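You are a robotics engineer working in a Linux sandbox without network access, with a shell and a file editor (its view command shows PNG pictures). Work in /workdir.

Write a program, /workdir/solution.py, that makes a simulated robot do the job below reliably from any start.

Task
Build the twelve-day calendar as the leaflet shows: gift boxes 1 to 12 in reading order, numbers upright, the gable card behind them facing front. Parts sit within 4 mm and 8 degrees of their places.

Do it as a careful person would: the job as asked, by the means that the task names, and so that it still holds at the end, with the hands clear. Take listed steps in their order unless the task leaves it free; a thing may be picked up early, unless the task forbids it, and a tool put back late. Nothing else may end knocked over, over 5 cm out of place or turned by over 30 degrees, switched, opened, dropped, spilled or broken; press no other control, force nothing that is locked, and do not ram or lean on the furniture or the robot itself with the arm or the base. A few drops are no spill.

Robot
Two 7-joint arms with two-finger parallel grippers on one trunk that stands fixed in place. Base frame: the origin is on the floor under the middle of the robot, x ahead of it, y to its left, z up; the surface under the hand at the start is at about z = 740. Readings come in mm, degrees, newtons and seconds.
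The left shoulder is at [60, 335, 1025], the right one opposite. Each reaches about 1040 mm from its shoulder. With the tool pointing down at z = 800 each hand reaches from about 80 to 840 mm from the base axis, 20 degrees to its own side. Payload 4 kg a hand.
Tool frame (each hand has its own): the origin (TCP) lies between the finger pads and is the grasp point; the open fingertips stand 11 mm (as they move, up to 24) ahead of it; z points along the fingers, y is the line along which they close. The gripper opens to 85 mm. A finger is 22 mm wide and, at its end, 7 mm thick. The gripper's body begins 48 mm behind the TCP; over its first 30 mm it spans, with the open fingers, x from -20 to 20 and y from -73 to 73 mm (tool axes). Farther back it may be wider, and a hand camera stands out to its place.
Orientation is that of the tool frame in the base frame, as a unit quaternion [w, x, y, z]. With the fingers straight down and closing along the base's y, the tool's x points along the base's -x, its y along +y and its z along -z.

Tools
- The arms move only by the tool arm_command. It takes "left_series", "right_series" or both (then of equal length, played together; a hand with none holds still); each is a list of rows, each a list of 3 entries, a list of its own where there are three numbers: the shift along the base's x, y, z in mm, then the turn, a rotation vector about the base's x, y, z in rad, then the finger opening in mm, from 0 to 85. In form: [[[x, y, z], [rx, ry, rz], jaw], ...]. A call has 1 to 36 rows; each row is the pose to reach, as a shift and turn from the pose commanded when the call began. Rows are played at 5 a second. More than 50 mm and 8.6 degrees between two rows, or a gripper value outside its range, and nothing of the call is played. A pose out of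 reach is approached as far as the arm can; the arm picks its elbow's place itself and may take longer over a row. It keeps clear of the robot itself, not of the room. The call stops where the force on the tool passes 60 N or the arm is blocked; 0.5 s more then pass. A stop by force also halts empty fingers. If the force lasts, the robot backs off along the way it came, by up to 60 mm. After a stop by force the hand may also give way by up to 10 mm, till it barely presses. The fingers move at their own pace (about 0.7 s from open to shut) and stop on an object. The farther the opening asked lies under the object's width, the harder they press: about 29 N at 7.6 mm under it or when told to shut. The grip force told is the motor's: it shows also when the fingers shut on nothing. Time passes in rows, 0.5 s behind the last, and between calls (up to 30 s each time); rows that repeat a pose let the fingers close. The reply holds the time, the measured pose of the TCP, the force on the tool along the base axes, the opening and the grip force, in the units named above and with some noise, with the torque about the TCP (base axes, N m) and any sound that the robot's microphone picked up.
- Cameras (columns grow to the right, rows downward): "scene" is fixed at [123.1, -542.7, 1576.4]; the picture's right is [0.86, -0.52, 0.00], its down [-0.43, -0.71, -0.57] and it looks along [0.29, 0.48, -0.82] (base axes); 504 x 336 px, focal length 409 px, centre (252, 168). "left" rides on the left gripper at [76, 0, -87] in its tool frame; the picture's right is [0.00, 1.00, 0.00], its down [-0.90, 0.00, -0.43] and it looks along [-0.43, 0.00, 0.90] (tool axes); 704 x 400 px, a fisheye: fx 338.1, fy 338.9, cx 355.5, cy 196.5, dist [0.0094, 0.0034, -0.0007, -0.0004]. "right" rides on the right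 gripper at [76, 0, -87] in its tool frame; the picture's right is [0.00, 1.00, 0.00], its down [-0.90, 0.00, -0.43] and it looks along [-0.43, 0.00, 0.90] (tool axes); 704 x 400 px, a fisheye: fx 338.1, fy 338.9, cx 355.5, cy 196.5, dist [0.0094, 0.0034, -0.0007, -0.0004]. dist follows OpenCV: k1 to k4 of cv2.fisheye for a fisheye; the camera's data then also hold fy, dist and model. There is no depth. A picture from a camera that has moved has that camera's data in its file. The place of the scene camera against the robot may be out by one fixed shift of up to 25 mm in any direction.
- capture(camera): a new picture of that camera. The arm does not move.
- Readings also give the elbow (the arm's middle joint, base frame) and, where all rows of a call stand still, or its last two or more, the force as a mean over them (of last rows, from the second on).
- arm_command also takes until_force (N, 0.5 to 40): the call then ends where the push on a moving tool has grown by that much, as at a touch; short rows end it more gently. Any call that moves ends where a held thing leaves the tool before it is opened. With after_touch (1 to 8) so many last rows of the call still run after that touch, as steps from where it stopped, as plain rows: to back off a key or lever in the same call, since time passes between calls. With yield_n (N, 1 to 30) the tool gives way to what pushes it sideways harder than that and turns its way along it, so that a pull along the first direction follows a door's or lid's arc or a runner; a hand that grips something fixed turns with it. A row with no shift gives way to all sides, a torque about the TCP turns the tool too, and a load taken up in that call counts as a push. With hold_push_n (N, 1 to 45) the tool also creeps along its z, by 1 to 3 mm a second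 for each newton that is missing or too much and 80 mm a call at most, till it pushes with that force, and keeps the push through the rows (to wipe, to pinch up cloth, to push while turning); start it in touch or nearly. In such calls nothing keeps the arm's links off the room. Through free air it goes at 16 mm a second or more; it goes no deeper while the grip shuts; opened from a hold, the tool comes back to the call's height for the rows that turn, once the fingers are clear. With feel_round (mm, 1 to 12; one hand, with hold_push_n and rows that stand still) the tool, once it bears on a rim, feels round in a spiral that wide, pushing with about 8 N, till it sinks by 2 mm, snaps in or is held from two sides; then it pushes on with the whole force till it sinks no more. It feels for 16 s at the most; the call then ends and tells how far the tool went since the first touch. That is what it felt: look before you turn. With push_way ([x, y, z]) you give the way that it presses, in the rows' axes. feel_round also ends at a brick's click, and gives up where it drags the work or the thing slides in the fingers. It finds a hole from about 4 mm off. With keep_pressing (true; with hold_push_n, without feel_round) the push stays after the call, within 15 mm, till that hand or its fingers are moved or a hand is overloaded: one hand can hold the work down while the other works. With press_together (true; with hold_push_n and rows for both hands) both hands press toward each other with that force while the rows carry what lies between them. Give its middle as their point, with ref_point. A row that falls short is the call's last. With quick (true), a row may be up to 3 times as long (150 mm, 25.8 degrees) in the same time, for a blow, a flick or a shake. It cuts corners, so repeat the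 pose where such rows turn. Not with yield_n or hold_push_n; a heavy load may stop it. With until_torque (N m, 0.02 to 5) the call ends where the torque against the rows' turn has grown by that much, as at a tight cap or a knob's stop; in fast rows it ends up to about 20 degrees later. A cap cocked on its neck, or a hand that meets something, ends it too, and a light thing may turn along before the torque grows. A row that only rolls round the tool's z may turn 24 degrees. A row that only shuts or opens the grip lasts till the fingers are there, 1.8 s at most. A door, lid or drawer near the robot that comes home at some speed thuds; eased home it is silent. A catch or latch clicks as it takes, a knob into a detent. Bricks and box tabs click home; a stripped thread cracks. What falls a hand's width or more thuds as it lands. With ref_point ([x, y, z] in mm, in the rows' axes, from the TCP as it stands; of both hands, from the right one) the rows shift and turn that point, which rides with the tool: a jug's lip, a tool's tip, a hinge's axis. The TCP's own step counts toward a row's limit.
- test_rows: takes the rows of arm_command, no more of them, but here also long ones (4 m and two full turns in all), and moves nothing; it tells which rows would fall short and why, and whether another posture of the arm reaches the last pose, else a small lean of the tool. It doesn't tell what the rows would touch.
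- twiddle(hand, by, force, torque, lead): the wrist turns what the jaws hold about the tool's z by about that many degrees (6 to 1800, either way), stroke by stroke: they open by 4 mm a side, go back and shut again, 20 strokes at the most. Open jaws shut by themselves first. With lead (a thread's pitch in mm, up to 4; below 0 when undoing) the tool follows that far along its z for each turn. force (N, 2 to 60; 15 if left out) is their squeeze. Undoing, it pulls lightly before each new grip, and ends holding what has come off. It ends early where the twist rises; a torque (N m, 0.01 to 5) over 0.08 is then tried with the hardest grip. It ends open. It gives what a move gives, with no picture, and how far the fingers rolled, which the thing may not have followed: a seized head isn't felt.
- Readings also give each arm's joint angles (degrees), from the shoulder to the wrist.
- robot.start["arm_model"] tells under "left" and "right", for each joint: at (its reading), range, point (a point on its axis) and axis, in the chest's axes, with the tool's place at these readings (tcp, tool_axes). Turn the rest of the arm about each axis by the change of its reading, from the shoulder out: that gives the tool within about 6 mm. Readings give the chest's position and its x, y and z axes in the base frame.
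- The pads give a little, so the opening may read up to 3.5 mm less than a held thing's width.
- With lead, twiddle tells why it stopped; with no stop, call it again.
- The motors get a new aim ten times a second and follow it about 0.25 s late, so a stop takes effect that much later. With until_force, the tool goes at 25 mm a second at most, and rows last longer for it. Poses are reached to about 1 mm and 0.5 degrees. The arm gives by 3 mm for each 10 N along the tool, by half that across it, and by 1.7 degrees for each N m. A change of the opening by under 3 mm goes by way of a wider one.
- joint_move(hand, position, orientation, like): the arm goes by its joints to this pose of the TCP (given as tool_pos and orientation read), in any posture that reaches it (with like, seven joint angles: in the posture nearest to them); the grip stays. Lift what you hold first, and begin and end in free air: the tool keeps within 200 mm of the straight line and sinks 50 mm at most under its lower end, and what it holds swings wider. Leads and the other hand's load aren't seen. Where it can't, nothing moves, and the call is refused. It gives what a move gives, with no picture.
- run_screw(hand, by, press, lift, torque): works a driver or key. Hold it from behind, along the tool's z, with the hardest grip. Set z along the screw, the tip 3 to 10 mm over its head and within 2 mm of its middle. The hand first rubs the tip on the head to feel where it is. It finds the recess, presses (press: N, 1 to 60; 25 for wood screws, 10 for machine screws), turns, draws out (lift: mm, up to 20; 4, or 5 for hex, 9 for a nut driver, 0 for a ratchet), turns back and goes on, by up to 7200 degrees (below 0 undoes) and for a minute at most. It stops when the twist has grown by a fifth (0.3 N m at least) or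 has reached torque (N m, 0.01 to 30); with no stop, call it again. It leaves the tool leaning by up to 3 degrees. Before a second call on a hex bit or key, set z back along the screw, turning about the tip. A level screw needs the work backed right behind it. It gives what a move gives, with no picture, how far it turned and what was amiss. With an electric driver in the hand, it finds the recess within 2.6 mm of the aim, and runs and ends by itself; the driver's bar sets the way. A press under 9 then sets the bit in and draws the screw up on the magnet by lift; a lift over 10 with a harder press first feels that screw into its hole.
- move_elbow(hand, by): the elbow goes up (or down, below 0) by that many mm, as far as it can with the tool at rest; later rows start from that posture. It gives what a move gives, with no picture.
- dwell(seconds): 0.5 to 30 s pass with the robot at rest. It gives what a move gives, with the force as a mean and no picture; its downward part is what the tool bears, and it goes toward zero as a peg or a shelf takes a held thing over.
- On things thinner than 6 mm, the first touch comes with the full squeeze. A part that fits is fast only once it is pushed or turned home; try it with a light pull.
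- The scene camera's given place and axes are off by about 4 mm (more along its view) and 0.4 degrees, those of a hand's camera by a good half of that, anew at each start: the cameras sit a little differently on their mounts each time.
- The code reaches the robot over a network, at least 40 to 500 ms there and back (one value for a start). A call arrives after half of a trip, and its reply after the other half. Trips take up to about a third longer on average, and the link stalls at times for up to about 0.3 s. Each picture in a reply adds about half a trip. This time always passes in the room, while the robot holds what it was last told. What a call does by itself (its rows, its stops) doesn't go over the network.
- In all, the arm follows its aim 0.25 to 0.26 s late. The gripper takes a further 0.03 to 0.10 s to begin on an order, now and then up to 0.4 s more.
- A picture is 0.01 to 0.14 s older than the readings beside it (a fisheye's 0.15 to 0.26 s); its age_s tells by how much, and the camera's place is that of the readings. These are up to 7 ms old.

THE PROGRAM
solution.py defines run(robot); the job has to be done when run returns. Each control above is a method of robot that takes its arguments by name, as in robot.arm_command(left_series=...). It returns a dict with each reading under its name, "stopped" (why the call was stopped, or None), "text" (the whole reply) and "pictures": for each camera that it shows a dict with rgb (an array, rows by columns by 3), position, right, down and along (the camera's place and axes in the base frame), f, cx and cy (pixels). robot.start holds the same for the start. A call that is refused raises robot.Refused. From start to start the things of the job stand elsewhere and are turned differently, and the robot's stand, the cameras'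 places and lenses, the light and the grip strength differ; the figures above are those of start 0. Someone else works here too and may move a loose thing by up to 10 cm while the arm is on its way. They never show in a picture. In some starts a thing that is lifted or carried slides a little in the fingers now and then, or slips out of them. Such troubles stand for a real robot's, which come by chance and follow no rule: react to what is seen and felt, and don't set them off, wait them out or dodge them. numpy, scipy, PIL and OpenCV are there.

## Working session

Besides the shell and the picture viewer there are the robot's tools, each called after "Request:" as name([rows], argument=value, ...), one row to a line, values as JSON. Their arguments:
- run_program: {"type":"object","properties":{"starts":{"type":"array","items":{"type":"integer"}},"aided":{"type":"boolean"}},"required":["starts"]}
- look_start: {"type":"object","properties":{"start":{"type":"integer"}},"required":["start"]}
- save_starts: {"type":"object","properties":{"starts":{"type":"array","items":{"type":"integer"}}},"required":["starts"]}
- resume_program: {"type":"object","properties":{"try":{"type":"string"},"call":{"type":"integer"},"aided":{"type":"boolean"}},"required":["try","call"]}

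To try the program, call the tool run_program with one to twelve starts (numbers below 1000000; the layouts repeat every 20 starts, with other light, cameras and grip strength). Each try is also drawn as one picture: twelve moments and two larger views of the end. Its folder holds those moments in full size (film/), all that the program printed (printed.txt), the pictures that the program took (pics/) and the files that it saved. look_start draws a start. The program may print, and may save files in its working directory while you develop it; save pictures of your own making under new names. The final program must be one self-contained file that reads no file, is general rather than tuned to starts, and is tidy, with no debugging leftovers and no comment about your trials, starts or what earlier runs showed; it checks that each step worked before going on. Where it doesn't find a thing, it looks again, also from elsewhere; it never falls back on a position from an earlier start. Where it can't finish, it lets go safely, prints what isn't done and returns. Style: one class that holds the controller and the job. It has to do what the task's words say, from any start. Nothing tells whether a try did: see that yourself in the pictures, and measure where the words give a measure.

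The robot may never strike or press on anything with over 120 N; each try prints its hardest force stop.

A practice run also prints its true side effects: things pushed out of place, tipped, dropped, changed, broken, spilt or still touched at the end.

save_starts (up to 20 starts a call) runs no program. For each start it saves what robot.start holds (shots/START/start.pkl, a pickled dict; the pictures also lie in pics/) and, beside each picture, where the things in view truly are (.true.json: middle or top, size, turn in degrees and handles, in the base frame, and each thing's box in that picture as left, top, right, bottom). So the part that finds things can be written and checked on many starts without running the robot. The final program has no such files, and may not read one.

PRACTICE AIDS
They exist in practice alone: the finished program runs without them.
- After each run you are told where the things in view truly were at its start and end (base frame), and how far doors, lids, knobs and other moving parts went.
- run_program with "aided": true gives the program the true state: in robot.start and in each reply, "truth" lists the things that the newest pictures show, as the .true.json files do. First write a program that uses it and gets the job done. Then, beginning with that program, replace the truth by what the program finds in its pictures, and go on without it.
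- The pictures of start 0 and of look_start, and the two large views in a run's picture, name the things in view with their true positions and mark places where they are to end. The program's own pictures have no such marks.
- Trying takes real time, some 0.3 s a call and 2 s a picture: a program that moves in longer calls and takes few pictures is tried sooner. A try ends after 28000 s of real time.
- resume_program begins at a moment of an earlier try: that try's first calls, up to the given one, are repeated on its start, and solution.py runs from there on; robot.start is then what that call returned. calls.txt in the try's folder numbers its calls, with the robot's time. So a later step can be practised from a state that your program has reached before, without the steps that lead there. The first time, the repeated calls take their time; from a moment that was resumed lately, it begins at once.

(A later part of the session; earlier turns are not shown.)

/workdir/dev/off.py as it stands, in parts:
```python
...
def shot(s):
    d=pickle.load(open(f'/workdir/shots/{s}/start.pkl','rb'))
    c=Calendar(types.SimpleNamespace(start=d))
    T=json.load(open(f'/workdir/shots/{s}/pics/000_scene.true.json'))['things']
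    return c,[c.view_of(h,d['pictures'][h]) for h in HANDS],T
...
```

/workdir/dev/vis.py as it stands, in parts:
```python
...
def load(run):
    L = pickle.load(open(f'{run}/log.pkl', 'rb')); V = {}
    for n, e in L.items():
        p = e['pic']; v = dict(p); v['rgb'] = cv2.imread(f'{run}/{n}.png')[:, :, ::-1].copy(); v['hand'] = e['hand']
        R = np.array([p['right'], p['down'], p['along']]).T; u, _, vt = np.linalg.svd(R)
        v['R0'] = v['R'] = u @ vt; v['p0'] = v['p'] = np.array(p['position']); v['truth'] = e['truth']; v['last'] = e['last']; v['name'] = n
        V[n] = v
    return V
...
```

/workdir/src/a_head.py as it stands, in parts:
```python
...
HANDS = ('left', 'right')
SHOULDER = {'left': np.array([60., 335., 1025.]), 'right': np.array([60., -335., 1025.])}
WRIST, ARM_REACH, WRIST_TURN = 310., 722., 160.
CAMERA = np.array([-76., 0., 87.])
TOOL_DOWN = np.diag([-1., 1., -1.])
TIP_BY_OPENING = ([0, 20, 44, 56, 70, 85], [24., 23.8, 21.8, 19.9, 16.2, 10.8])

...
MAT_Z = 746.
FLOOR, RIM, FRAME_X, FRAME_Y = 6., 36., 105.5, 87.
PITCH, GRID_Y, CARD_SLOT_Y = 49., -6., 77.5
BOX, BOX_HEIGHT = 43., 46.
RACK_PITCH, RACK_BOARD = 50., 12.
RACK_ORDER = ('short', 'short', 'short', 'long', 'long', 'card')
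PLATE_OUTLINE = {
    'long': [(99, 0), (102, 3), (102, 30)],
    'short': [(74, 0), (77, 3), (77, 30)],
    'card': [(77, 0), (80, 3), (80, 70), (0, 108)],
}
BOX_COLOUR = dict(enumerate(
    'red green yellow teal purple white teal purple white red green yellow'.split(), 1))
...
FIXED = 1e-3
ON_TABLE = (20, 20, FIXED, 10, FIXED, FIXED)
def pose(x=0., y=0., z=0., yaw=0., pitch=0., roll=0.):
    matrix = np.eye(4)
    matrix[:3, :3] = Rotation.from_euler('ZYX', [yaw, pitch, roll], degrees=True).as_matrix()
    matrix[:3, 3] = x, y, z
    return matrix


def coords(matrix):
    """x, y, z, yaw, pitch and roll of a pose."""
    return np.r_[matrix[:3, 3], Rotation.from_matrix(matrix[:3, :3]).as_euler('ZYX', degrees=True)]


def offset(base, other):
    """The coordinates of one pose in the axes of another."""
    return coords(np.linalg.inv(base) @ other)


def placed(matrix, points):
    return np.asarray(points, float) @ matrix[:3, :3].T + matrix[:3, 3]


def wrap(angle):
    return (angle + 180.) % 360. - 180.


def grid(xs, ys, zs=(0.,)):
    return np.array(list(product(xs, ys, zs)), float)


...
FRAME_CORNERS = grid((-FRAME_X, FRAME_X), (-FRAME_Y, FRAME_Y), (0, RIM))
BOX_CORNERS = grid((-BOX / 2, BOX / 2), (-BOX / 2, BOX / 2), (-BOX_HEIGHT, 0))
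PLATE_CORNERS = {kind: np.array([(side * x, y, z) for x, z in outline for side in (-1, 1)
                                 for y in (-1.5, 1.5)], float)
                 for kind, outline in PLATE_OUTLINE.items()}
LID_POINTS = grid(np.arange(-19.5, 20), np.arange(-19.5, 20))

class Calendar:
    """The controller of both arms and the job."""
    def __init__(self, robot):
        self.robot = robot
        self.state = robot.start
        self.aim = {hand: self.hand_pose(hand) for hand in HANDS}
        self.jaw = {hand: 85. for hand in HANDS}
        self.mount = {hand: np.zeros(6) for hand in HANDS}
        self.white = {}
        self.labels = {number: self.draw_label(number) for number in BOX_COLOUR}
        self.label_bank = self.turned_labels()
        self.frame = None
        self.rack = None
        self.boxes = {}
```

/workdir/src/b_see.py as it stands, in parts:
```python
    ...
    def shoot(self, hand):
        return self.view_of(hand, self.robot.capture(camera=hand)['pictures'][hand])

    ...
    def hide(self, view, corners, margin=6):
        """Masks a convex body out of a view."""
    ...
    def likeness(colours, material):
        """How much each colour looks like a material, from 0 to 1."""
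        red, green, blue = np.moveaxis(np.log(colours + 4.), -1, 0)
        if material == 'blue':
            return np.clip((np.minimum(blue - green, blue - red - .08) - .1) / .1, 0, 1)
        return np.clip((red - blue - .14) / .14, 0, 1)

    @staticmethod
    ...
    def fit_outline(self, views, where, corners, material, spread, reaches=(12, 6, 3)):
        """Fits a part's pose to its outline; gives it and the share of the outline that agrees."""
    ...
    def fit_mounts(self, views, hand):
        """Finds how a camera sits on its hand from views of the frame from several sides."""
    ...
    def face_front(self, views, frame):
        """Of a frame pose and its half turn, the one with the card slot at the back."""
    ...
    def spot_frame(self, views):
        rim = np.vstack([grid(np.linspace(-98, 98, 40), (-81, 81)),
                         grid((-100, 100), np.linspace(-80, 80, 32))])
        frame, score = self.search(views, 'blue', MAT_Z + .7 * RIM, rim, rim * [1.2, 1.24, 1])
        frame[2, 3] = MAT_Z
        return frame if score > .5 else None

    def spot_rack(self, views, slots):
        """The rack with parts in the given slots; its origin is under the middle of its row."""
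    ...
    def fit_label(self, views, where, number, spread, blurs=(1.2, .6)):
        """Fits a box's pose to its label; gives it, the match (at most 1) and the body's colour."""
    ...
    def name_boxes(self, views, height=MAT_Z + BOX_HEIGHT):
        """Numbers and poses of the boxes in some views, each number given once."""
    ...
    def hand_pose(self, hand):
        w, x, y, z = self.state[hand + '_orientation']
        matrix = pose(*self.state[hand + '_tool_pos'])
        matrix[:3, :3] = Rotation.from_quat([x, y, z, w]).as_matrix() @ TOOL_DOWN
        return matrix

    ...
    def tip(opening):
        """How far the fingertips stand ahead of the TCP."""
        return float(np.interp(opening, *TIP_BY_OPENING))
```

```bash
cd /workdir; python3 - <<'EOF'
import json
print({json.load(open(f'/workdir/shots/{s}/pics/000_scene.true.json'))['things'][0]['centre'][2] for s in range(60)})
p='/workdir/src/b_see.py'; s=open(p).read()
s=s.replace("""        return np.clip((red - blue - .14) / .14, 0, 1)
""","""        if material == 'red':
            return np.clip((red - green - .4) / .25, 0, 1)
        return np.clip((red - blue - .14) / .14, 0, 1)
""")
open(p,'w').write(s)
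p='/workdir/src/a_head.py'; s=open(p).read()
s=s.replace("""TIP_BY_OPENING""","""PARK = {'left': (320, 470, 1030, 180), 'right': (320, -380, 1030, 180)}
TIP_BY_OPENING""",1)
s=s.replace("""LID_POINTS =""","""CARD_FACE = np.array([(side * x, -1.5, z) for x, z in ((77, 0), (80, 3), (80, 63), (0, 101))
                      for side in (-1, 1)], float)
LID_POINTS =""",1)
s=s.replace("""        self.boxes = {}
""","""        self.boxes = {}
        self.racked = list(range(len(RACK_ORDER)))
        self.seated = set()
        self.active = None
""",1)
open(p,'w').write(s)
EOF
cat > src/c_move.py <<'EOF'
    # ------------------------------------------------------------------ motion

    @staticmethod
    def stretch(hand, where):
        """The distance from the shoulder to the wrist."""
        return np.linalg.norm(placed(where, (0, 0, WRIST)) - SHOULDER[hand])

    @staticmethod
    def bearing(hand, point):
        """The yaw at which the wrist is in the middle of its range."""
        dx, dy = point[:2] - SHOULDER[hand][:2]
        return 180. + np.degrees(np.arctan2(dy, dx))

    def twist(self, hand, where):
        """How far the wrist is turned from the middle of its range."""
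        return wrap(coords(where)[3] - self.bearing(hand, where[:3, 3]))

    def pulled_in(self, hand, where):
        """The pose, shifted toward the shoulder as far as its reach asks."""
        where = where.copy()
        for _ in range(200):
            if self.stretch(hand, where) <= ARM_REACH:
                break
            toward = SHOULDER[hand][:2] - where[:2, 3]
            where[:2, 3] += 2 * toward / np.linalg.norm(toward)
        return where

    def move(self, hand, *targets, jaw=None, step=40., touch=None, rest=1):
        """Takes a hand through some poses; False if a touch or a blockage ended the move."""
        if jaw is not None:
            self.jaw[hand] = float(jaw)
        path, last = [], self.aim[hand]
        for target in targets:
            a, b = coords(last), coords(target)
            for end, where in ((a, last), (b, target)):
                end[3] = self.bearing(hand, end) + self.twist(hand, where)
            count = int(np.ceil(max(np.linalg.norm((b - a)[:3]) / step,
                                    np.linalg.norm((b - a)[3:]) / 8, 1)))
            path += [pose(*(a + (b - a) * (k + 1) / count)) for k in range(count)]
            last = target
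        path += [last] * rest
        for first in range(0, len(path), 36):
            base, part = self.aim[hand], path[first:first + 36]
            rows = [[(p[:3, 3] - base[:3, 3]).tolist(),
                     Rotation.from_matrix(p[:3, :3] @ base[:3, :3].T).as_rotvec().tolist(),
                     self.jaw[hand]] for p in part]
            guard = {'until_force': touch} if touch else {}
            self.state = self.robot.arm_command(**{hand + '_series': rows}, **guard)
            if self.state['stopped']:
                self.aim[hand] = self.hand_pose(hand)
                return False
            self.aim[hand] = part[-1]
        self.aim[hand] = last @ pose(*(.5 * offset(last, self.hand_pose(hand))))
        return True

    def settle(self, hand, target, marks, tolerance=.6, tries=6):
        """Repeats a move until some points that ride with the hand lie right in the level plane."""
        for _ in range(tries):
            if not self.move(hand, target):
                return False
            error = placed(self.hand_pose(hand), marks) - placed(target, marks)
            if np.linalg.norm(error[:, :2], axis=1).max() < tolerance:
                break
        return True

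    def set_jaw(self, hand, opening):
        """Opens or shuts the fingers where they are; gives the width that they then have."""
        self.jaw[hand] = float(opening)
        self.state = self.robot.arm_command(
            **{hand + '_series': [[[0., 0., 0.], [0., 0., 0.], self.jaw[hand]]] * 3})
        return self.state[hand + '_grip_width']

    @staticmethod
    def at_height(where, z):
        where = where.copy()
        where[2, 3] = z
        return where

    def travel(self, hand, target, height, jaw=None):
        """Goes up to a height, across, and down to the target."""
        here = self.aim[hand]
        way = [self.pulled_in(hand, self.at_height(p, height)) for p in (here, target)
               if p[2, 3] < height - 1]
        if way and here[2, 3] < height - 1:
            if not self.move(hand, way.pop(0), rest=0):
                return False
        return self.move(hand, *way, target, jaw=jaw)

    def use(self, hand):
        """Makes room for one hand by parking the other."""
        if self.active not in (None, hand):
            self.travel(self.active, pose(*PARK[self.active]), 960, jaw=85)
        self.active = hand

    def look(self, hand, point, distance, yaw=None, pitch=8., slant=12., jaw=85):
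        """A picture of a point from that far above it and at a slant from the vertical."""
        self.use(hand)
        yaw = 180. if yaw is None else yaw
        back = placed(pose(yaw=yaw), (-distance * np.tan(np.radians(slant)), 0, distance))
        where = self.pulled_in(hand, pose(*(point + back), yaw, pitch) @ pose(*-CAMERA))
        self.travel(hand, where, min(900., where[2, 3]), jaw=jaw)
        return self.shoot(hand)

EOF
cat > src/d_job.py <<'EOF'
    # ------------------------------------------------------------------ survey

    def take_posture(self):
        """Brings both arms into an elbow-up posture with the wrists in mid range."""
        for hand in HANDS:
            self.state = self.robot.joint_move(
                hand=hand, position=[400, SHOULDER[hand][1], 1030], orientation=[0, 1, 0, 0],
                like=[0, 5, 0, 100, 0, 75, 0])
            self.aim[hand] = self.hand_pose(hand)

    def calibrate(self, hand):
        """Looks at the frame from three sides, to learn the camera's seat and the frame's pose."""
        middle = placed(self.frame, (0, 0, RIM))
        bearing = self.bearing(hand, middle)
        views = [self.look(hand, middle, distance, bearing + turn, pitch, 12 - pitch)
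                 for turn, distance, pitch in ((-95, 200, -5), (0, 215, 10), (95, 200, -5))]
        self.frame, _ = self.fit_outline(views, self.frame, FRAME_CORNERS, 'blue', ON_TABLE, (24, 12))
        if not self.fit_mounts(views, hand):
            raise RuntimeError('the frame could not be measured')
        self.frame = self.face_front(views, self.frame)
        return views

    def survey(self):
        views = []
        for hand, y in (('right', -200), ('left', 220)):
            self.move(hand, pose(600, y, 1130, 180, 5) @ pose(*-CAMERA))
            views.append(self.shoot(hand))
        self.active = 'left'
        self.frame = self.spot_frame(views)
        self.calibrate('right')
        self.calibrate('left')
        for view in views:
            view.eye = view.given @ pose(*self.mount[view.hand])
        self.rack = self.spot_rack(views, self.racked)
        self.boxes = self.name_boxes(views)

    def track_frame(self, view):
        frame, share = self.fit_outline([view], self.frame, FRAME_CORNERS, 'blue',
                                        (3, 3, FIXED, 2, FIXED, FIXED), (8, 4, 3))
        self.note('frame', offset(self.frame, frame), share)
        if share > .5:
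            self.frame = frame
        return share > .5

    # ------------------------------------------------------------------ dividers and card

    def measure_racked(self, slot):
        kind = RACK_ORDER[slot]
        in_rack = pose(0, (slot - 2.5) * RACK_PITCH)
        where = self.rack @ in_rack
        yaw = coords(self.rack)[3] - 90
        if kind == 'card':
            view = self.look('left', placed(where, (0, -75, 0)), 270, yaw, 15, 0)
            where, share = self.fit_outline([view], where, CARD_FACE, 'red', ON_TABLE)
        else:
            view = self.look('left', placed(where, (0, 0, 15)), 235, yaw, 0, 17)
            where, share = self.fit_outline([view], where, PLATE_CORNERS[kind], 'wood', ON_TABLE)
        self.note('racked', offset(self.rack @ in_rack, where), share)
        if share < .3:
            return None
        self.rack = where @ np.linalg.inv(in_rack)
        return where

    def plan_plate(self, slot, source, seat):
        """The hand's pose in the plate's axes, and the plate's goal, that suit the arm best."""
        kind = RACK_ORDER[slot]
        top = PLATE_OUTLINE[kind][-1][1]
        beside_card = RACK_ORDER[slot + 1:slot + 2] == ('card',)
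        along = {'long': 68. if beside_card else 25., 'short': 0., 'card': 0.}[kind]
        depth = 28. if kind == 'card' else 12. if beside_card else 15.
        options = []
        for side, flip, lean in product((0, 180), (0,) if kind == 'card' else (0, 180),
                                        (0, 10, -10, 20, -20)):
            grip = pose(yaw=side) @ pose(-along, 0, top - depth, 0, lean) @ pose(z=self.tip(0))
            goal = seat @ pose(yaw=flip)
            ends = (source @ pose(z=25) @ grip, goal @ pose(z=RIM + 10) @ grip)
            cost = abs(lean) + sum(3 * max(self.stretch('left', p) - ARM_REACH + 12, 0)
                                   + max(abs(self.twist('left', p)) - 110, 0) ** 2 / 50 for p in ends)
            cost += abs(self.twist('left', ends[0]) - self.twist('left', ends[1])) / 60
            options.append((cost, grip, goal))
        return min(options, key=lambda option: option[0])[1:]

    def set_plate(self, slot, place):
        hand, kind = 'left', RACK_ORDER[slot]
        corners = PLATE_CORNERS[kind]
        source = self.measure_racked(slot)
        grip, goal = self.plan_plate(slot, source, self.frame @ place)
        place = np.linalg.inv(self.frame) @ goal
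        self.travel(hand, source @ pose(z=40) @ grip, 915, jaw=20)
        self.move(hand, source @ pose(z=40) @ grip)
        ok = self.move(hand, source @ grip, step=6, touch=4)
        self.note('down', ok, self.state['stopped'], offset(source @ grip, self.hand_pose(hand)))
        width = self.set_jaw(hand, 0)
        held = np.linalg.inv(self.hand_pose(hand)) @ source
        held[1, 3] = 0
        self.note('grip', width, self.state[hand + '_contact_force'])
        self.debug_shot('gripped')
        self.move(hand, source @ pose(z=22) @ grip, step=8)
        self.racked.remove(slot)
        self.debug_shot('lifted')
        high = (source @ pose(z=118 if kind != 'card' else 50) @ grip)[2, 3]
        hover = pose(z=RIM - FLOOR + (22 if kind == 'card' else 10))
        ok = self.travel(hand, self.frame @ place @ hover @ np.linalg.inv(held), high)
        self.note('carried', ok, self.state['stopped'])
        view = self.shoot(hand)
        where, share = self.fit_outline([view], view.tool @ held, corners, 'wood',
                                        (3, 2, FIXED, .4, FIXED, FIXED), (10, 5, 3))
        self.note('held', offset(view.tool @ held, where), share)
        held = np.linalg.inv(view.tool) @ where
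        self.hide(view, placed(where, corners))
        self.track_frame(view)
        goal = self.frame @ place
        marks = placed(held, corners[corners[:, 2] == 0])
        self.settle(hand, goal @ pose(z=RIM - FLOOR + 3) @ np.linalg.inv(held), marks, .7)
        self.note('settled', offset(goal, self.hand_pose(hand) @ held))
        self.debug_shot('above')
        ok = self.move(hand, goal @ pose(z=-1.5) @ np.linalg.inv(held), step=3, touch=5)
        self.note('inserted', ok, offset(goal, self.hand_pose(hand) @ held), self.state[hand + '_contact_force'])
        self.set_jaw(hand, 16)
        self.move(hand, goal @ pose(z=50) @ np.linalg.inv(held), step=15, rest=0)
        self.debug_shot('released')

    # ------------------------------------------------------------------ boxes

    @staticmethod
    def cell(number):
        """Where a box's lid belongs in the frame."""
        row, column = divmod(number - 1, 4)
        return pose((column - 1.5) * PITCH, GRID_Y + (1 - row) * PITCH, FLOOR + BOX_HEIGHT)

    def obstacles(self, number):
        """Points on the level outlines of the things that fingers round a box could meet."""
        def ring(half_x, half_y):
            return np.vstack([grid(np.linspace(-half_x, half_x, int(half_x)), (-half_y, half_y)),
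                              grid((-half_x, half_x), np.linspace(-half_y, half_y, int(half_y)))])

        points = [placed(self.frame, ring(FRAME_X, FRAME_Y))]
        points += [placed(where, ring(BOX / 2, BOX / 2))
                   for n, where in self.boxes.items() if n != number and n not in self.seated]
        points.append(placed(self.rack, ring(80, 140)))
        return np.vstack(points)

    def finger_room(self, number, where):
        """The free gaps beside a box on the two sides where a hand at this pose has its fingers."""
        points = placed(np.linalg.inv(where), self.obstacles(number))
        ys = points[np.abs(points[:, 0]) < 14, 1]
        return np.array([np.min(side * ys[side * ys > 0], initial=99.) for side in (1, -1)]) - BOX / 2

    def has_neighbour(self, number, turn):
        """Whether a seated box stands under a finger when this one is set in with that grip."""
        row, column = divmod(number - 1, 4)
        beside = [(row + d, column) if turn % 180 == 0 else (row, column + d) for d in (-1, 1)]
        return any(divmod(n - 1, 4) in beside for n in self.seated)

    def strain(self, hand, lid):
        """The cost of working on a lid at a pose, given with the hand's yaw."""
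        where = lid @ pose(z=65)
        if self.stretch(hand, where) > ARM_REACH or abs(self.twist(hand, where)) > WRIST_TURN:
            return np.inf
        return max(abs(self.twist(hand, where)) - 110, 0) ** 2 / 100

    def box_options(self, number, source, goal, final):
        """Ways to take a box from one pose to another as (cost, hand, turn), best first."""
        options = []
        for hand, turn in product(HANDS, (0, 90, 180, 270)):
            a, b = source @ pose(yaw=turn), goal @ pose(yaw=turn)
            room = self.finger_room(number, a).min()
            cost = self.strain(hand, a) + self.strain(hand, b) + 3 * max(20 - room, 0)
            cost += abs(self.twist(hand, a) - self.twist(hand, b)) / 30 + 15 * (hand != self.active)
            cost += 8 * (final and self.has_neighbour(number, turn))
            if room > 9.5 and np.isfinite(cost):
                options.append((cost, hand, turn))
        return sorted(options)

    def free_spot(self, number, source):
        """A pose on the mat where a box can be put down and taken on to its cell."""
        goal = self.frame @ self.cell(number)
        obstacles = self.obstacles(number)
        best = (np.inf, None)
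        for x, y in product(range(-560, -80, 20), range(-150, 131, 20)):
            point = placed(self.rack, (-x, y, 0))
            if np.linalg.norm(obstacles[:, :2] - point[:2], axis=1).min() < 50:
                continue
            if (np.abs(placed(np.linalg.inv(self.frame), point)[:2]) < (FRAME_X, FRAME_Y)).all():
                continue
            for yaw in range(0, 360, 90):
                spot = pose(*point[:2], MAT_Z + BOX_HEIGHT, coords(source)[3] + yaw)
                there = self.box_options(number, source, spot, False)
                onward = there and self.box_options(number, spot, goal, True)
                if onward:
                    cost = there[0][0] + onward[0][0] + np.linalg.norm(offset(spot, source)[:2]) / 50
                    if cost < best[0]:
                        best = (cost, spot)
        return best[1]

    def carry_box(self, number, hand, turn, spot=None):
        self.use(hand)
        source = self.boxes[number]
        grip = pose(0, 0, self.tip(BOX) - 11, turn)
        self.travel(hand, source @ pose(z=55) @ grip, 900 if hand == 'left' else 860, jaw=62)
        view = self.shoot(hand)
        where, match, shades = self.fit_label([view], source, number, ON_TABLE, (2.5, 1.2, .6))
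        self.note('box', number, hand, turn, offset(source, where), match)
        source = self.boxes[number] = where
        room = self.finger_room(number, source @ grip)
        play = np.clip((room - 7.5) / 2, 1, 7)
        grip = grip @ pose(y=(play[0] - play[1]) / 2)
        self.move(hand, source @ pose(z=17) @ grip, jaw=BOX + play.sum())
        ok = self.move(hand, source @ grip, step=5, touch=4)
        width = self.set_jaw(hand, 30)
        self.note('grip', ok, room, width, self.state[hand + '_contact_force'])
        held = np.linalg.inv(self.hand_pose(hand)) @ source
        held = pose(held[0, 3], 0, held[2, 3], -turn)
        goal = self.frame @ self.cell(number) if spot is None else spot
        high = MAT_Z + FLOOR + 2 * BOX_HEIGHT + 8 - held[2, 3]
        ok = self.travel(hand, self.at_height(goal @ np.linalg.inv(held), high), high)
        self.note('carried', ok, self.state['stopped'])
        view = self.shoot(hand)
        where, match, shades = self.fit_label([view], view.tool @ held, number, (5, 5, 5, 3, 5, 5), (2.5, 1.2, .6))
        self.note('held', offset(view.tool @ held, where), match)
        held = np.linalg.inv(view.tool) @ where
        marks = placed(held, BOX_CORNERS[BOX_CORNERS[:, 2] < 0])
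        if spot is None:
            self.hide(view, placed(where, BOX_CORNERS))
            self.track_frame(view)
            goal = self.frame @ self.cell(number)
            self.settle(hand, goal @ pose(z=RIM - FLOOR + 3) @ np.linalg.inv(held), marks, .7)
            self.note('settled', offset(goal, self.hand_pose(hand) @ held))
        stop = -1.
        if spot is None and self.has_neighbour(number, turn):
            stop = self.tip(BOX) + held[2, 3] + 1.5
        ok = self.move(hand, goal @ pose(z=stop) @ np.linalg.inv(held), step=4, touch=4)
        self.note('inserted', ok, stop, offset(goal, self.hand_pose(hand) @ held), self.state[hand + '_contact_force'])
        self.set_jaw(hand, 52)
        self.move(hand, goal @ pose(z=20 + max(stop, 0)) @ np.linalg.inv(held), rest=0)
        self.move(hand, goal @ pose(z=55) @ grip, jaw=62)
        view = self.shoot(hand)
        where, match, shades = self.fit_label([view], goal, number, (5, 5, 10, 5, 10, 10), (2.5, 1.2, .6))
        self.note('placed', offset(goal, where), match)
        self.boxes[number] = where if spot is None else pose(*where[:2, 3], MAT_Z + BOX_HEIGHT, coords(where)[3])

    def set_box(self, number):
        goal = self.frame @ self.cell(number)
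        options = self.box_options(number, self.boxes[number], goal, True)
        if not options:
            spot = self.free_spot(number, self.boxes[number])
            self.carry_box(number, *self.box_options(number, self.boxes[number], spot, False)[0][1:], spot)
            options = self.box_options(number, self.boxes[number], goal, True)
        self.carry_box(number, *options[0][1:])
        self.seated.add(number)

    # ------------------------------------------------------------------ the job

    def build(self):
        self.take_posture()
        self.survey()
        self.note('survey', coords(self.frame), coords(self.rack), self.mount, sorted(self.boxes))
        for slot, y in ((3, GRID_Y + PITCH / 2), (4, GRID_Y - PITCH / 2)):
            self.set_plate(slot, pose(0, y, FLOOR))
        for slot, x in ((2, -PITCH), (1, 0), (0, PITCH)):
            self.set_plate(slot, pose(x, GRID_Y, FLOOR, 90))
        centre = np.mean([b[:3, 3] for b in self.boxes.values()], axis=0)
        views = [self.look('right', centre + [0, dy, 0], 260) for dy in (-60, 160)]
        self.boxes.update(self.name_boxes(views))
        for number in BOX_COLOUR:
            self.set_box(number)
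        self.set_plate(5, pose(0, CARD_SLOT_Y, FLOOR))
        self.look('left', placed(self.frame, (0, 0, 50)), 250)
        self.use('right')


def run(robot):
    Calendar(robot).build()
EOF
cat > dev/harness.py <<'EOF'


# ---------------------------------------------------------------- DEV HARNESS
import pickle as _pickle, traceback as _tb, time as _time
np.set_printoptions(suppress=True, linewidth=220, precision=2)
_out = open('out.txt', 'w'); _log = {}; _G = SimpleNamespace(calls=0, truth=None)
def _fmt(a):
    if isinstance(a, np.ndarray): return '[' + ' '.join('%.1f' % x for x in a.ravel()) + ']'
    if isinstance(a, (float, np.floating)): return '%.2f' % a
    if isinstance(a, dict): return '{' + ', '.join(f'{k}:{_fmt(v)}' for k, v in a.items()) + '}'
    return str(a)[:150]
def _note(self, *a):
    print('#%d %.0fs' % (_G.calls, self.state['clock']), *[_fmt(x) for x in a], file=_out, flush=True)
Calendar.note = _note
class _Spy:
    def __init__(s, r): s.r = r; s.start = r.start; s.Refused = r.Refused; s.prev = None
    def __getattr__(s, n):
        f = getattr(s.r, n)
        def g(**k):
            _G.calls += 1
            rep = f(**k)
            if rep.get('truth'): _G.truth = rep['truth']
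            if n != 'capture':
                odd = [l for l in rep['text'].split('\n') if not l.startswith(('clock', 'left_', 'right_', 'chest', 'left joints', 'right joints')) and 'changed by as much' not in l]
                if odd: print('   !! #%d' % _G.calls, n, ' | '.join(odd)[:300], file=_out, flush=True)
            return rep
        return g
_view_of = Calendar.view_of
def _logged_view(self, hand, picture):
    v = _view_of(self, hand, picture); name = 'p%03d' % _G.calls
    pic = dict(picture); rgb = pic.pop('rgb'); cv2.imwrite(name + '.png', rgb[:, :, ::-1])
    _log[name] = dict(pic=pic, hand=hand, truth=_G.truth, last={k: x for k, x in self.state.items() if k not in ('pictures', 'arm_model')},
                      mount={h: m.copy() for h, m in self.mount.items()}, white=dict(self.white), frame=self.frame, rack=self.rack, boxes=dict(self.boxes))
    _pickle.dump(_log, open('log.pkl', 'wb'))
    return v
Calendar.view_of = _logged_view
def _debug_shot(self, tag):
    v = self.shoot(self.active)
    near = sorted((t for t in _G.truth or [] if 'frame' not in t['name']), key=lambda t: np.linalg.norm(np.array(t['centre']) - v.tool[:3, 3]))[:1]
    self.note('   shot', tag, [(t['name'], placed(np.linalg.inv(v.tool), t['centre']).round(0).tolist(), t['centre'], t['yaw'], t['tilt']) for t in near])
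Calendar.debug_shot = _debug_shot
_run = run
def run(robot):
    t = _time.time()
    try: _run(_Spy(robot))
    except Exception: print(_tb.format_exc(), file=_out, flush=True); print('CRASH')
    print('real time %.0f s' % (_time.time() - t), file=_out, flush=True)
EOF
cat > mk.sh <<'EOF'
#!/bin/bash
cd /workdir; cat src/*.py dev/harness.py > solution.py; python3 -m py_compile solution.py
EOF
chmod +x mk.sh; ./mk.sh
```

```text
{764.0}
```

Request:
run_program(starts=[0], aided=true)

```text
start 0: the program ran to its end; ended at 420 s after 280 calls; force stops 0; side effects: none; picture: runs/009_start0/film.png
truly, at the start (base frame, mm): calendar frame middle [521.0, -61.0, 764.0], turned -89.0 degrees; long divider middle [500.0, 194.0, 773.0], turned -89.0 degrees; long divider middle [550.0, 195.0, 773.0], turned -89.0 degrees; short divider middle [350.0, 191.0, 773.0], turned -89.0 degrees; short divider middle [400.0, 192.0, 773.0], turned -89.0 degrees; short divider middle [450.0, 193.0, 773.0], turned -89.0 degrees; gable card middle [600.0, 195.0, 812.0], turned -89.0 degrees; gift box middle [599.0, -315.0, 769.0], turned -94.0 degrees; gift box middle [440.0, -397.0, 769.0], turned -89.0 degrees; gift box middle [367.0, -113.0, 769.0], turned 91.0 degrees; gift box middle [519.0, -316.0, 769.0], turned -90.0 degrees; gift box middle [353.0, -264.0, 769.0], turned -85.0 degrees; gift box middle [438.0, -237.0, 769.0], turned -91.0 degrees; gift box middle [600.0, -395.0, 769.0], turned -176.0 degrees; gift box middle [520.0, -396.0, 769.0], turned -92.0 degrees; gift box middle [439.0, -317.0, 769.0], turned -87.0 degrees
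truly, at the end (base frame, mm): calendar frame middle [518.0, -27.0, 764.0], turned -85.0 degrees; long divider middle [536.0, -26.0, 767.0], turned -85.0 degrees; long divider middle [488.0, -30.0, 767.0], turned -85.0 degrees; short divider middle [516.0, -77.0, 767.0], turned 5.0 degrees; short divider middle [512.0, -28.0, 767.0], turned -175.0 degrees; short divider middle [508.0, 21.0, 767.0], turned -175.0 degrees; gable card middle [599.0, 197.0, 812.0], turned -89.0 degrees; gift box middle [554.0, 51.0, 775.0], turned -86.0 degrees; gift box middle [558.0, 6.0, 803.0], turned 95.0 degrees; gift box middle [562.0, -47.0, 793.0], turned -85.0 degrees; gift box middle [566.0, -99.0, 775.0], turned -86.0 degrees; gift box middle [506.0, 47.0, 775.0], turned -85.0 degrees; gift box middle [511.0, -5.0, 790.0], turned -85.0 degrees; gift box middle [514.0, -58.0, 797.0], turned -85.0 degrees; gift box middle [517.0, -109.0, 800.0], turned -85.0 degrees; gift box middle [453.0, 17.0, 805.0], turned -86.0 degrees
CRASH
```

```bash
cd /workdir; cat runs/007_start0/out.txt | cut -c1-220
```

```text
cat: runs/007_start0/out.txt: No such file or directory
```

```bash
cd /workdir; ls runs; cat runs/009_start0/out.txt | cut -c1-200
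```

```text
002_start1
003_start0
004_start0
005_start0
005_start1
006_start0
009_start0
#23 54s survey [520.6 -61.3 746.0 -89.7 0.0 0.0] [475.0 192.0 758.0 -90.0 0.0 0.0] {left:[0.6 -1.1 1.6 0.7 -0.0 -0.2], right:[1.8 2.7 -3.2 0.0 -0.1 -0.2]} [1, 2, 3, 4, 5, 6, 7, 8, 9, 11, 12]
#25 59s racked [-1.8 -0.2 0.0 0.3 0.0 0.0] 0.60
#28 67s down True None [-0.4 0.0 -0.4 -0.2 -0.1 -0.1]
#29 68s grip 2.90 [0.3, 1.3, -0.2]
#30 68s    shot gripped [('long divider', [26.0, -0.0, -24.0], [500.0, 194.0, 773.0], -90.0, 0)]
#32 70s    shot lifted [('long divider', [25.0, -0.0, -24.0], [501.0, 194.0, 796.0], -90.0, 0)]
#34 75s carried True None
#35 75s held [0.4 0.4 0.0 -0.8 0.0 0.0] 1.00
#35 75s frame [-0.2 0.7 0.0 -0.1 0.0 0.0] 1.01
#41 82s settled [-0.5 0.2 33.1 -0.1 -0.1 0.1]
#42 82s    shot above [('long divider', [26.0, 1.0, -24.0], [539.0, -60.0, 800.0], -89.0, 0)]
#43 86s inserted False [-1.0 -0.5 0.1 -0.1 0.2 -0.4] [-0.1, 0.8, 0.2]
#46 89s    shot released [('long divider', [26.0, -0.0, -74.0], [539.0, -60.0, 767.0], -89.0, 0)]
#49 93s racked [-0.5 -0.7 0.0 -0.2 0.0 0.0] 0.59
#52 101s down True None [-0.3 -0.0 -0.6 -0.3 -0.1 0.1]
#53 103s grip 2.80 [0.1, -0.2, -0.7]
#54 103s    shot gripped [('long divider', [69.0, -0.0, -27.0], [550.0, 195.0, 773.0], -90.0, 1)]
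#56 104s    shot lifted [('long divider', [68.0, -0.0, -27.0], [550.0, 194.0, 795.0], -90.0, 0)]
#58 109s carried True None
#59 109s held [0.6 -0.5 0.0 -0.3 0.0 0.0] 0.83
#59 109s frame [0.1 0.2 0.0 0.2 0.0 0.0] 0.88
#60 110s settled [-0.3 -0.1 32.8 0.1 -0.2 -0.0]
#61 110s    shot above [('long divider', [68.0, 0.0, -27.0], [491.0, -61.0, 800.0], -90.0, 0)]
#62 114s inserted False [-0.0 -1.3 2.0 0.2 -0.2 -0.0] [0.1, -0.2, 0.4]
#65 117s    shot released [('long divider', [69.0, 1.0, -77.0], [490.0, -60.0, 767.0], -89.0, 0)]
#68 122s racked [1.3 0.0 0.0 -0.0 0.0 0.0] 0.52
#71 130s down True None [-0.1 0.9 0.9 0.0 0.2 0.0]
#72 131s grip 3.00 [0.7, 0.2, 0.1]
#73 131s    shot gripped [('short divider', [0.0, -0.0, -25.0], [450.0, 193.0, 773.0], -90.0, 0)]
#75 133s    shot lifted [('short divider', [0.0, 0.0, -25.0], [450.0, 192.0, 795.0], -90.0, 0)]
#77 139s carried True None
#78 139s held [-0.3 -0.1 0.0 -0.6 0.0 0.0] 0.88
#78 139s frame [-0.9 -2.0 0.0 -0.3 0.0 0.0] 0.99
#80 141s settled [-0.2 0.1 33.9 -0.2 0.1 0.1]
#81 141s    shot above [('short divider', [1.0, 1.0, -26.0], [513.0, -12.0, 800.0], -180.0, 0)]
#82 145s inserted True [1.0 -0.1 0.1 -0.1 -0.0 0.0] [1.2, 0.5, 2.4]
#85 148s    shot released [('short divider', [2.0, 1.0, -75.0], [512.0, -11.0, 767.0], -179.0, 0)]
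#88 152s racked [-0.2 -0.3 0.0 0.0 0.0 0.0] 0.52
#91 159s down True None [0.6 -1.0 -0.1 0.3 0.0 -0.2]
#92 161s grip 2.60 [0.1, -0.3, 0.2]
#93 161s    shot gripped [('short divider', [1.0, 0.0, -24.0], [398.0, 192.0, 773.0], -90.0, 0)]
#95 163s    shot lifted [('short divider', [-0.0, -0.0, -24.0], [398.0, 193.0, 795.0], -90.0, 0)]
#97 168s carried True None
#98 168s held [0.9 -0.3 0.0 -0.4 0.0 0.0] 0.85
#98 168s frame [-0.6 0.0 0.0 0.1 0.0 0.0] 0.98
#99 170s settled [-0.0 -0.2 32.9 -0.4 -0.2 -0.1]
#100 170s    shot above [('short divider', [0.0, 0.0, -24.0], [514.0, -60.0, 800.0], -180.0, 0)]
#101 174s inserted False [0.6 0.3 0.2 0.0 -0.1 -0.1] [0.3, -0.3, 0.5]
#104 177s    shot released [('short divider', [0.0, -0.0, -74.0], [513.0, -60.0, 767.0], -179.0, 0)]
#107 181s racked [1.3 -1.2 0.0 -0.1 0.0 0.0] 0.51
#110 188s down True None [0.3 0.7 -1.1 -0.1 0.1 0.1]
#111 190s grip 2.70 [0.9, -0.1, 0.5]
#112 190s    shot gripped [('short divider', [0.0, -0.0, -23.0], [347.0, 192.0, 773.0], -90.0, 0)]
#114 192s    shot lifted [('short divider', [-0.0, 0.0, -23.0], [349.0, 191.0, 796.0], -90.0, 0)]
#116 198s carried True None
#117 198s held [0.8 0.5 0.0 -0.7 0.0 0.0] 0.88
#117 198s frame [0.0 0.9 0.0 -0.0 0.0 0.0] 0.97
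#123 204s settled [-0.1 -0.9 32.0 0.2 0.1 0.1]
#124 204s    shot above [('short divider', [-0.0, -0.0, -23.0], [514.0, -110.0, 799.0], 1.0, 0)]
#125 208s inserted True [1.0 -0.2 0.0 0.2 -0.1 -0.3] [0.8, -0.3, 2.6]
#128 211s    shot released [('short divider', [-2.0, -1.0, -72.0], [515.0, -109.0, 767.0], 1.0, 0)]
#136 225s box 1 right 270 [-0.0 -0.2 0.0 -0.0 0.0 0.0] 0.94
#139 230s grip True [35.6 36.5] 42.30 [0.3, 0.2, 0.1]
#141 234s carried True None
#142 234s held [0.9 1.8 2.7 -0.8 1.0 2.3] 0.76
#142 234s frame [1.0 -1.3 0.0 0.8 0.0 0.0] 0.97
#144 237s settled [-0.2 0.7 33.5 0.1 -0.0 -0.1]
#145 240s inserted False -1.00 [-1.7 -0.4 4.0 0.1 -0.0 0.1] [0.3, 0.1, 0.8]
#149 243s placed [-0.7 0.5 7.1 0.3 -2.6 4.6] 0.83
#151 247s box 2 right 0 [-0.3 0.2 0.0 -0.3 0.0 0.0] 0.98
#154 252s grip True [35.8 77.5] 41.90 [0.2, 0.3, 2.0]
#156 256s carried True None
#157 256s held [3.2 -0.1 -4.2 -0.6 -2.6 -0.2] 0.91
#157 256s frame [0.3 -0.4 0.0 0.5 0.0 0.0] 0.98
#163 263s settled [-0.6 -0.0 32.8 -0.4 0.0 -0.2]
#164 265s inserted False -1.00 [0.1 0.2 24.7 -0.4 0.2 -0.2] [0.6, -0.5, 1.2]
#168 268s placed [3.9 -0.8 -4.4 -1.3 18.4 1.5] 0.07
#170 271s box 3 right 180 [-0.2 -0.9 0.0 0.1 0.0 0.0] 0.96
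#173 276s grip True [43.4 77.5] 42.10 [0.1, -0.9, 0.7]
#175 282s carried True None
#176 282s held [3.6 -0.4 3.3 2.6 -2.7 -4.8] 0.75
#176 282s frame [-0.4 -0.8 0.0 0.0 0.0 0.0] 0.91
#179 286s settled [-0.0 -0.0 33.1 -0.2 0.3 0.1]
#180 287s inserted False -1.00 [0.4 0.1 33.3 -0.2 0.3 0.1] [-1.1, -2.2, 1.0]
#184 291s placed [2.9 -0.1 6.6 3.3 -2.9 -6.8] 0.11
#186 297s box 4 right 0 [-0.3 0.1 0.0 -0.1 0.0 0.0] 0.93
#189 302s grip True [77.5 36.7] 41.80 [-0.3, 0.1, 0.0]
#191 305s carried True None
#192 305s held [4.7 0.1 -5.6 -0.9 -5.5 -0.3] 0.85
#192 305s frame [-1.0 1.2 0.0 0.0 0.0 0.0] 1.00
#197 311s settled [-0.3 -0.1 31.2 -0.0 0.2 0.2]
#198 314s inserted True -1.00 [-1.3 1.0 -2.3 -0.0 0.2 0.2] [0.7, -0.5, -0.9]
#202 317s placed [2.8 -0.5 -5.7 -0.9 -9.8 -1.7] 0.14
#204 321s box 5 right 270 [-1.4 1.1 0.0 0.3 0.0 0.0] 0.95
#207 326s grip True [77.5 77.5] 42.00 [-0.3, 0.2, 0.7]
#209 329s carried True None
#210 329s held [0.5 -0.3 0.1 0.2 -0.2 0.4] 0.77
#210 329s frame [-7.4 0.6 0.0 0.9 0.0 0.0] 0.89
#214 334s settled [0.3 0.3 33.6 -0.3 0.1 0.2]
#215 337s inserted True -1.00 [-0.5 -0.2 0.3 0.2 0.0 -0.0] [0.7, 0.3, 0.4]
#219 340s placed [-0.7 1.8 5.1 0.2 -0.5 3.9] 0.93
#221 344s box 6 right 0 [-0.8 0.5 0.0 0.4 0.0 0.0] 0.95
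#224 349s grip True [35.9 77.5] 42.00 [-0.3, -0.5, 1.6]
#226 352s carried True None
#227 352s held [1.7 0.1 -2.7 -0.9 -1.9 -1.8] 0.88
#227 352s frame [0.2 0.4 0.0 0.0 0.0 0.0] 0.97
#230 356s settled [0.0 -0.4 33.1 -0.1 0.1 0.1]
#231 357s inserted False 8.72 [-0.0 -0.1 32.4 -0.1 0.1 0.1] [0.5, 0.0, 2.3]
#235 360s placed [8.4 -1.6 -17.2 -4.8 10.9 -6.2] 0.05
#237 364s box 7 right 0 [-0.9 -2.0 0.0 0.3 0.0 0.0] 0.96
#240 369s grip True [77.5 77.5] 41.90 [0.0, 0.1, 0.4]
#242 373s carried True None
#243 373s held [2.4 -0.3 -2.3 0.7 -1.9 1.6] 0.87
#243 373s frame [-0.0 0.1 0.0 2.3 0.0 0.0] 0.98
#247 378s settled [0.2 -0.3 33.6 -0.1 0.2 -0.1]
#248 380s inserted False 9.74 [0.0 0.2 28.3 -0.1 0.2 -0.1] [0.2, 0.0, 0.2]
#252 383s placed [5.6 -0.6 -10.7 0.8 -5.2 3.9] 0.04
#254 386s box 8 right 0 [-1.8 1.0 0.0 0.9 0.0 0.0] 0.96
#257 391s grip True [77.5 77.5] 41.80 [0.3, -0.3, 1.1]
#259 395s carried True None
#260 395s held [2.5 0.3 -3.0 1.8 -2.9 2.0] 0.86
#260 395s frame [0.0 0.3 0.0 0.0 0.0 0.0] 0.71
#261 396s settled [-0.0 0.6 33.6 0.1 -0.1 -0.1]
#262 398s inserted False 8.61 [1.1 -0.6 27.9 0.1 -0.3 -0.1] [-0.5, 0.0, 0.6]
#266 401s placed [2.2 0.8 -4.2 3.0 -2.3 2.2] 0.10
#268 405s box 9 right 270 [-1.7 0.8 0.0 -1.1 0.0 0.0] 0.95
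#271 410s grip True [77.5 77.5] 42.00 [0.9, 0.6, 0.8]
#273 414s carried True None
#274 414s held [1.3 3.4 4.9 0.5 0.3 4.9] 0.84
#274 414s frame [0.0 -0.2 0.0 0.0 0.0 0.0] 0.26
#275 415s settled [-0.3 0.4 35.6 -0.3 -0.1 0.1]
#276 416s inserted False -1.00 [-0.2 0.3 35.6 -0.3 -0.1 0.2] [-0.3, -0.9, 0.7]
#280 420s placed [0.6 8.9 14.2 -1.6 4.4 15.7] 0.04
Traceback (most recent call last):
  File "solution.py", line 965, in run
    try: _run(_Spy(robot))
         ~~~~^^^^^^^^^^^^^
  File "solution.py", line 920, in run
    Calendar(robot).build()
    ~~~~~~~~~~~~~~~~~~~~~^^
  File "solution.py", line 913, in build
    self.set_box(number)
    ~~~~~~~~~~~~^^^^^^^^
  File "solution.py", line 891, in set_box
    options = self.box_options(number, self.boxes[number], goal, True)
                                       ~~~~~~~~~~^^^^^^^^
KeyError: 10

real time 584 s
```

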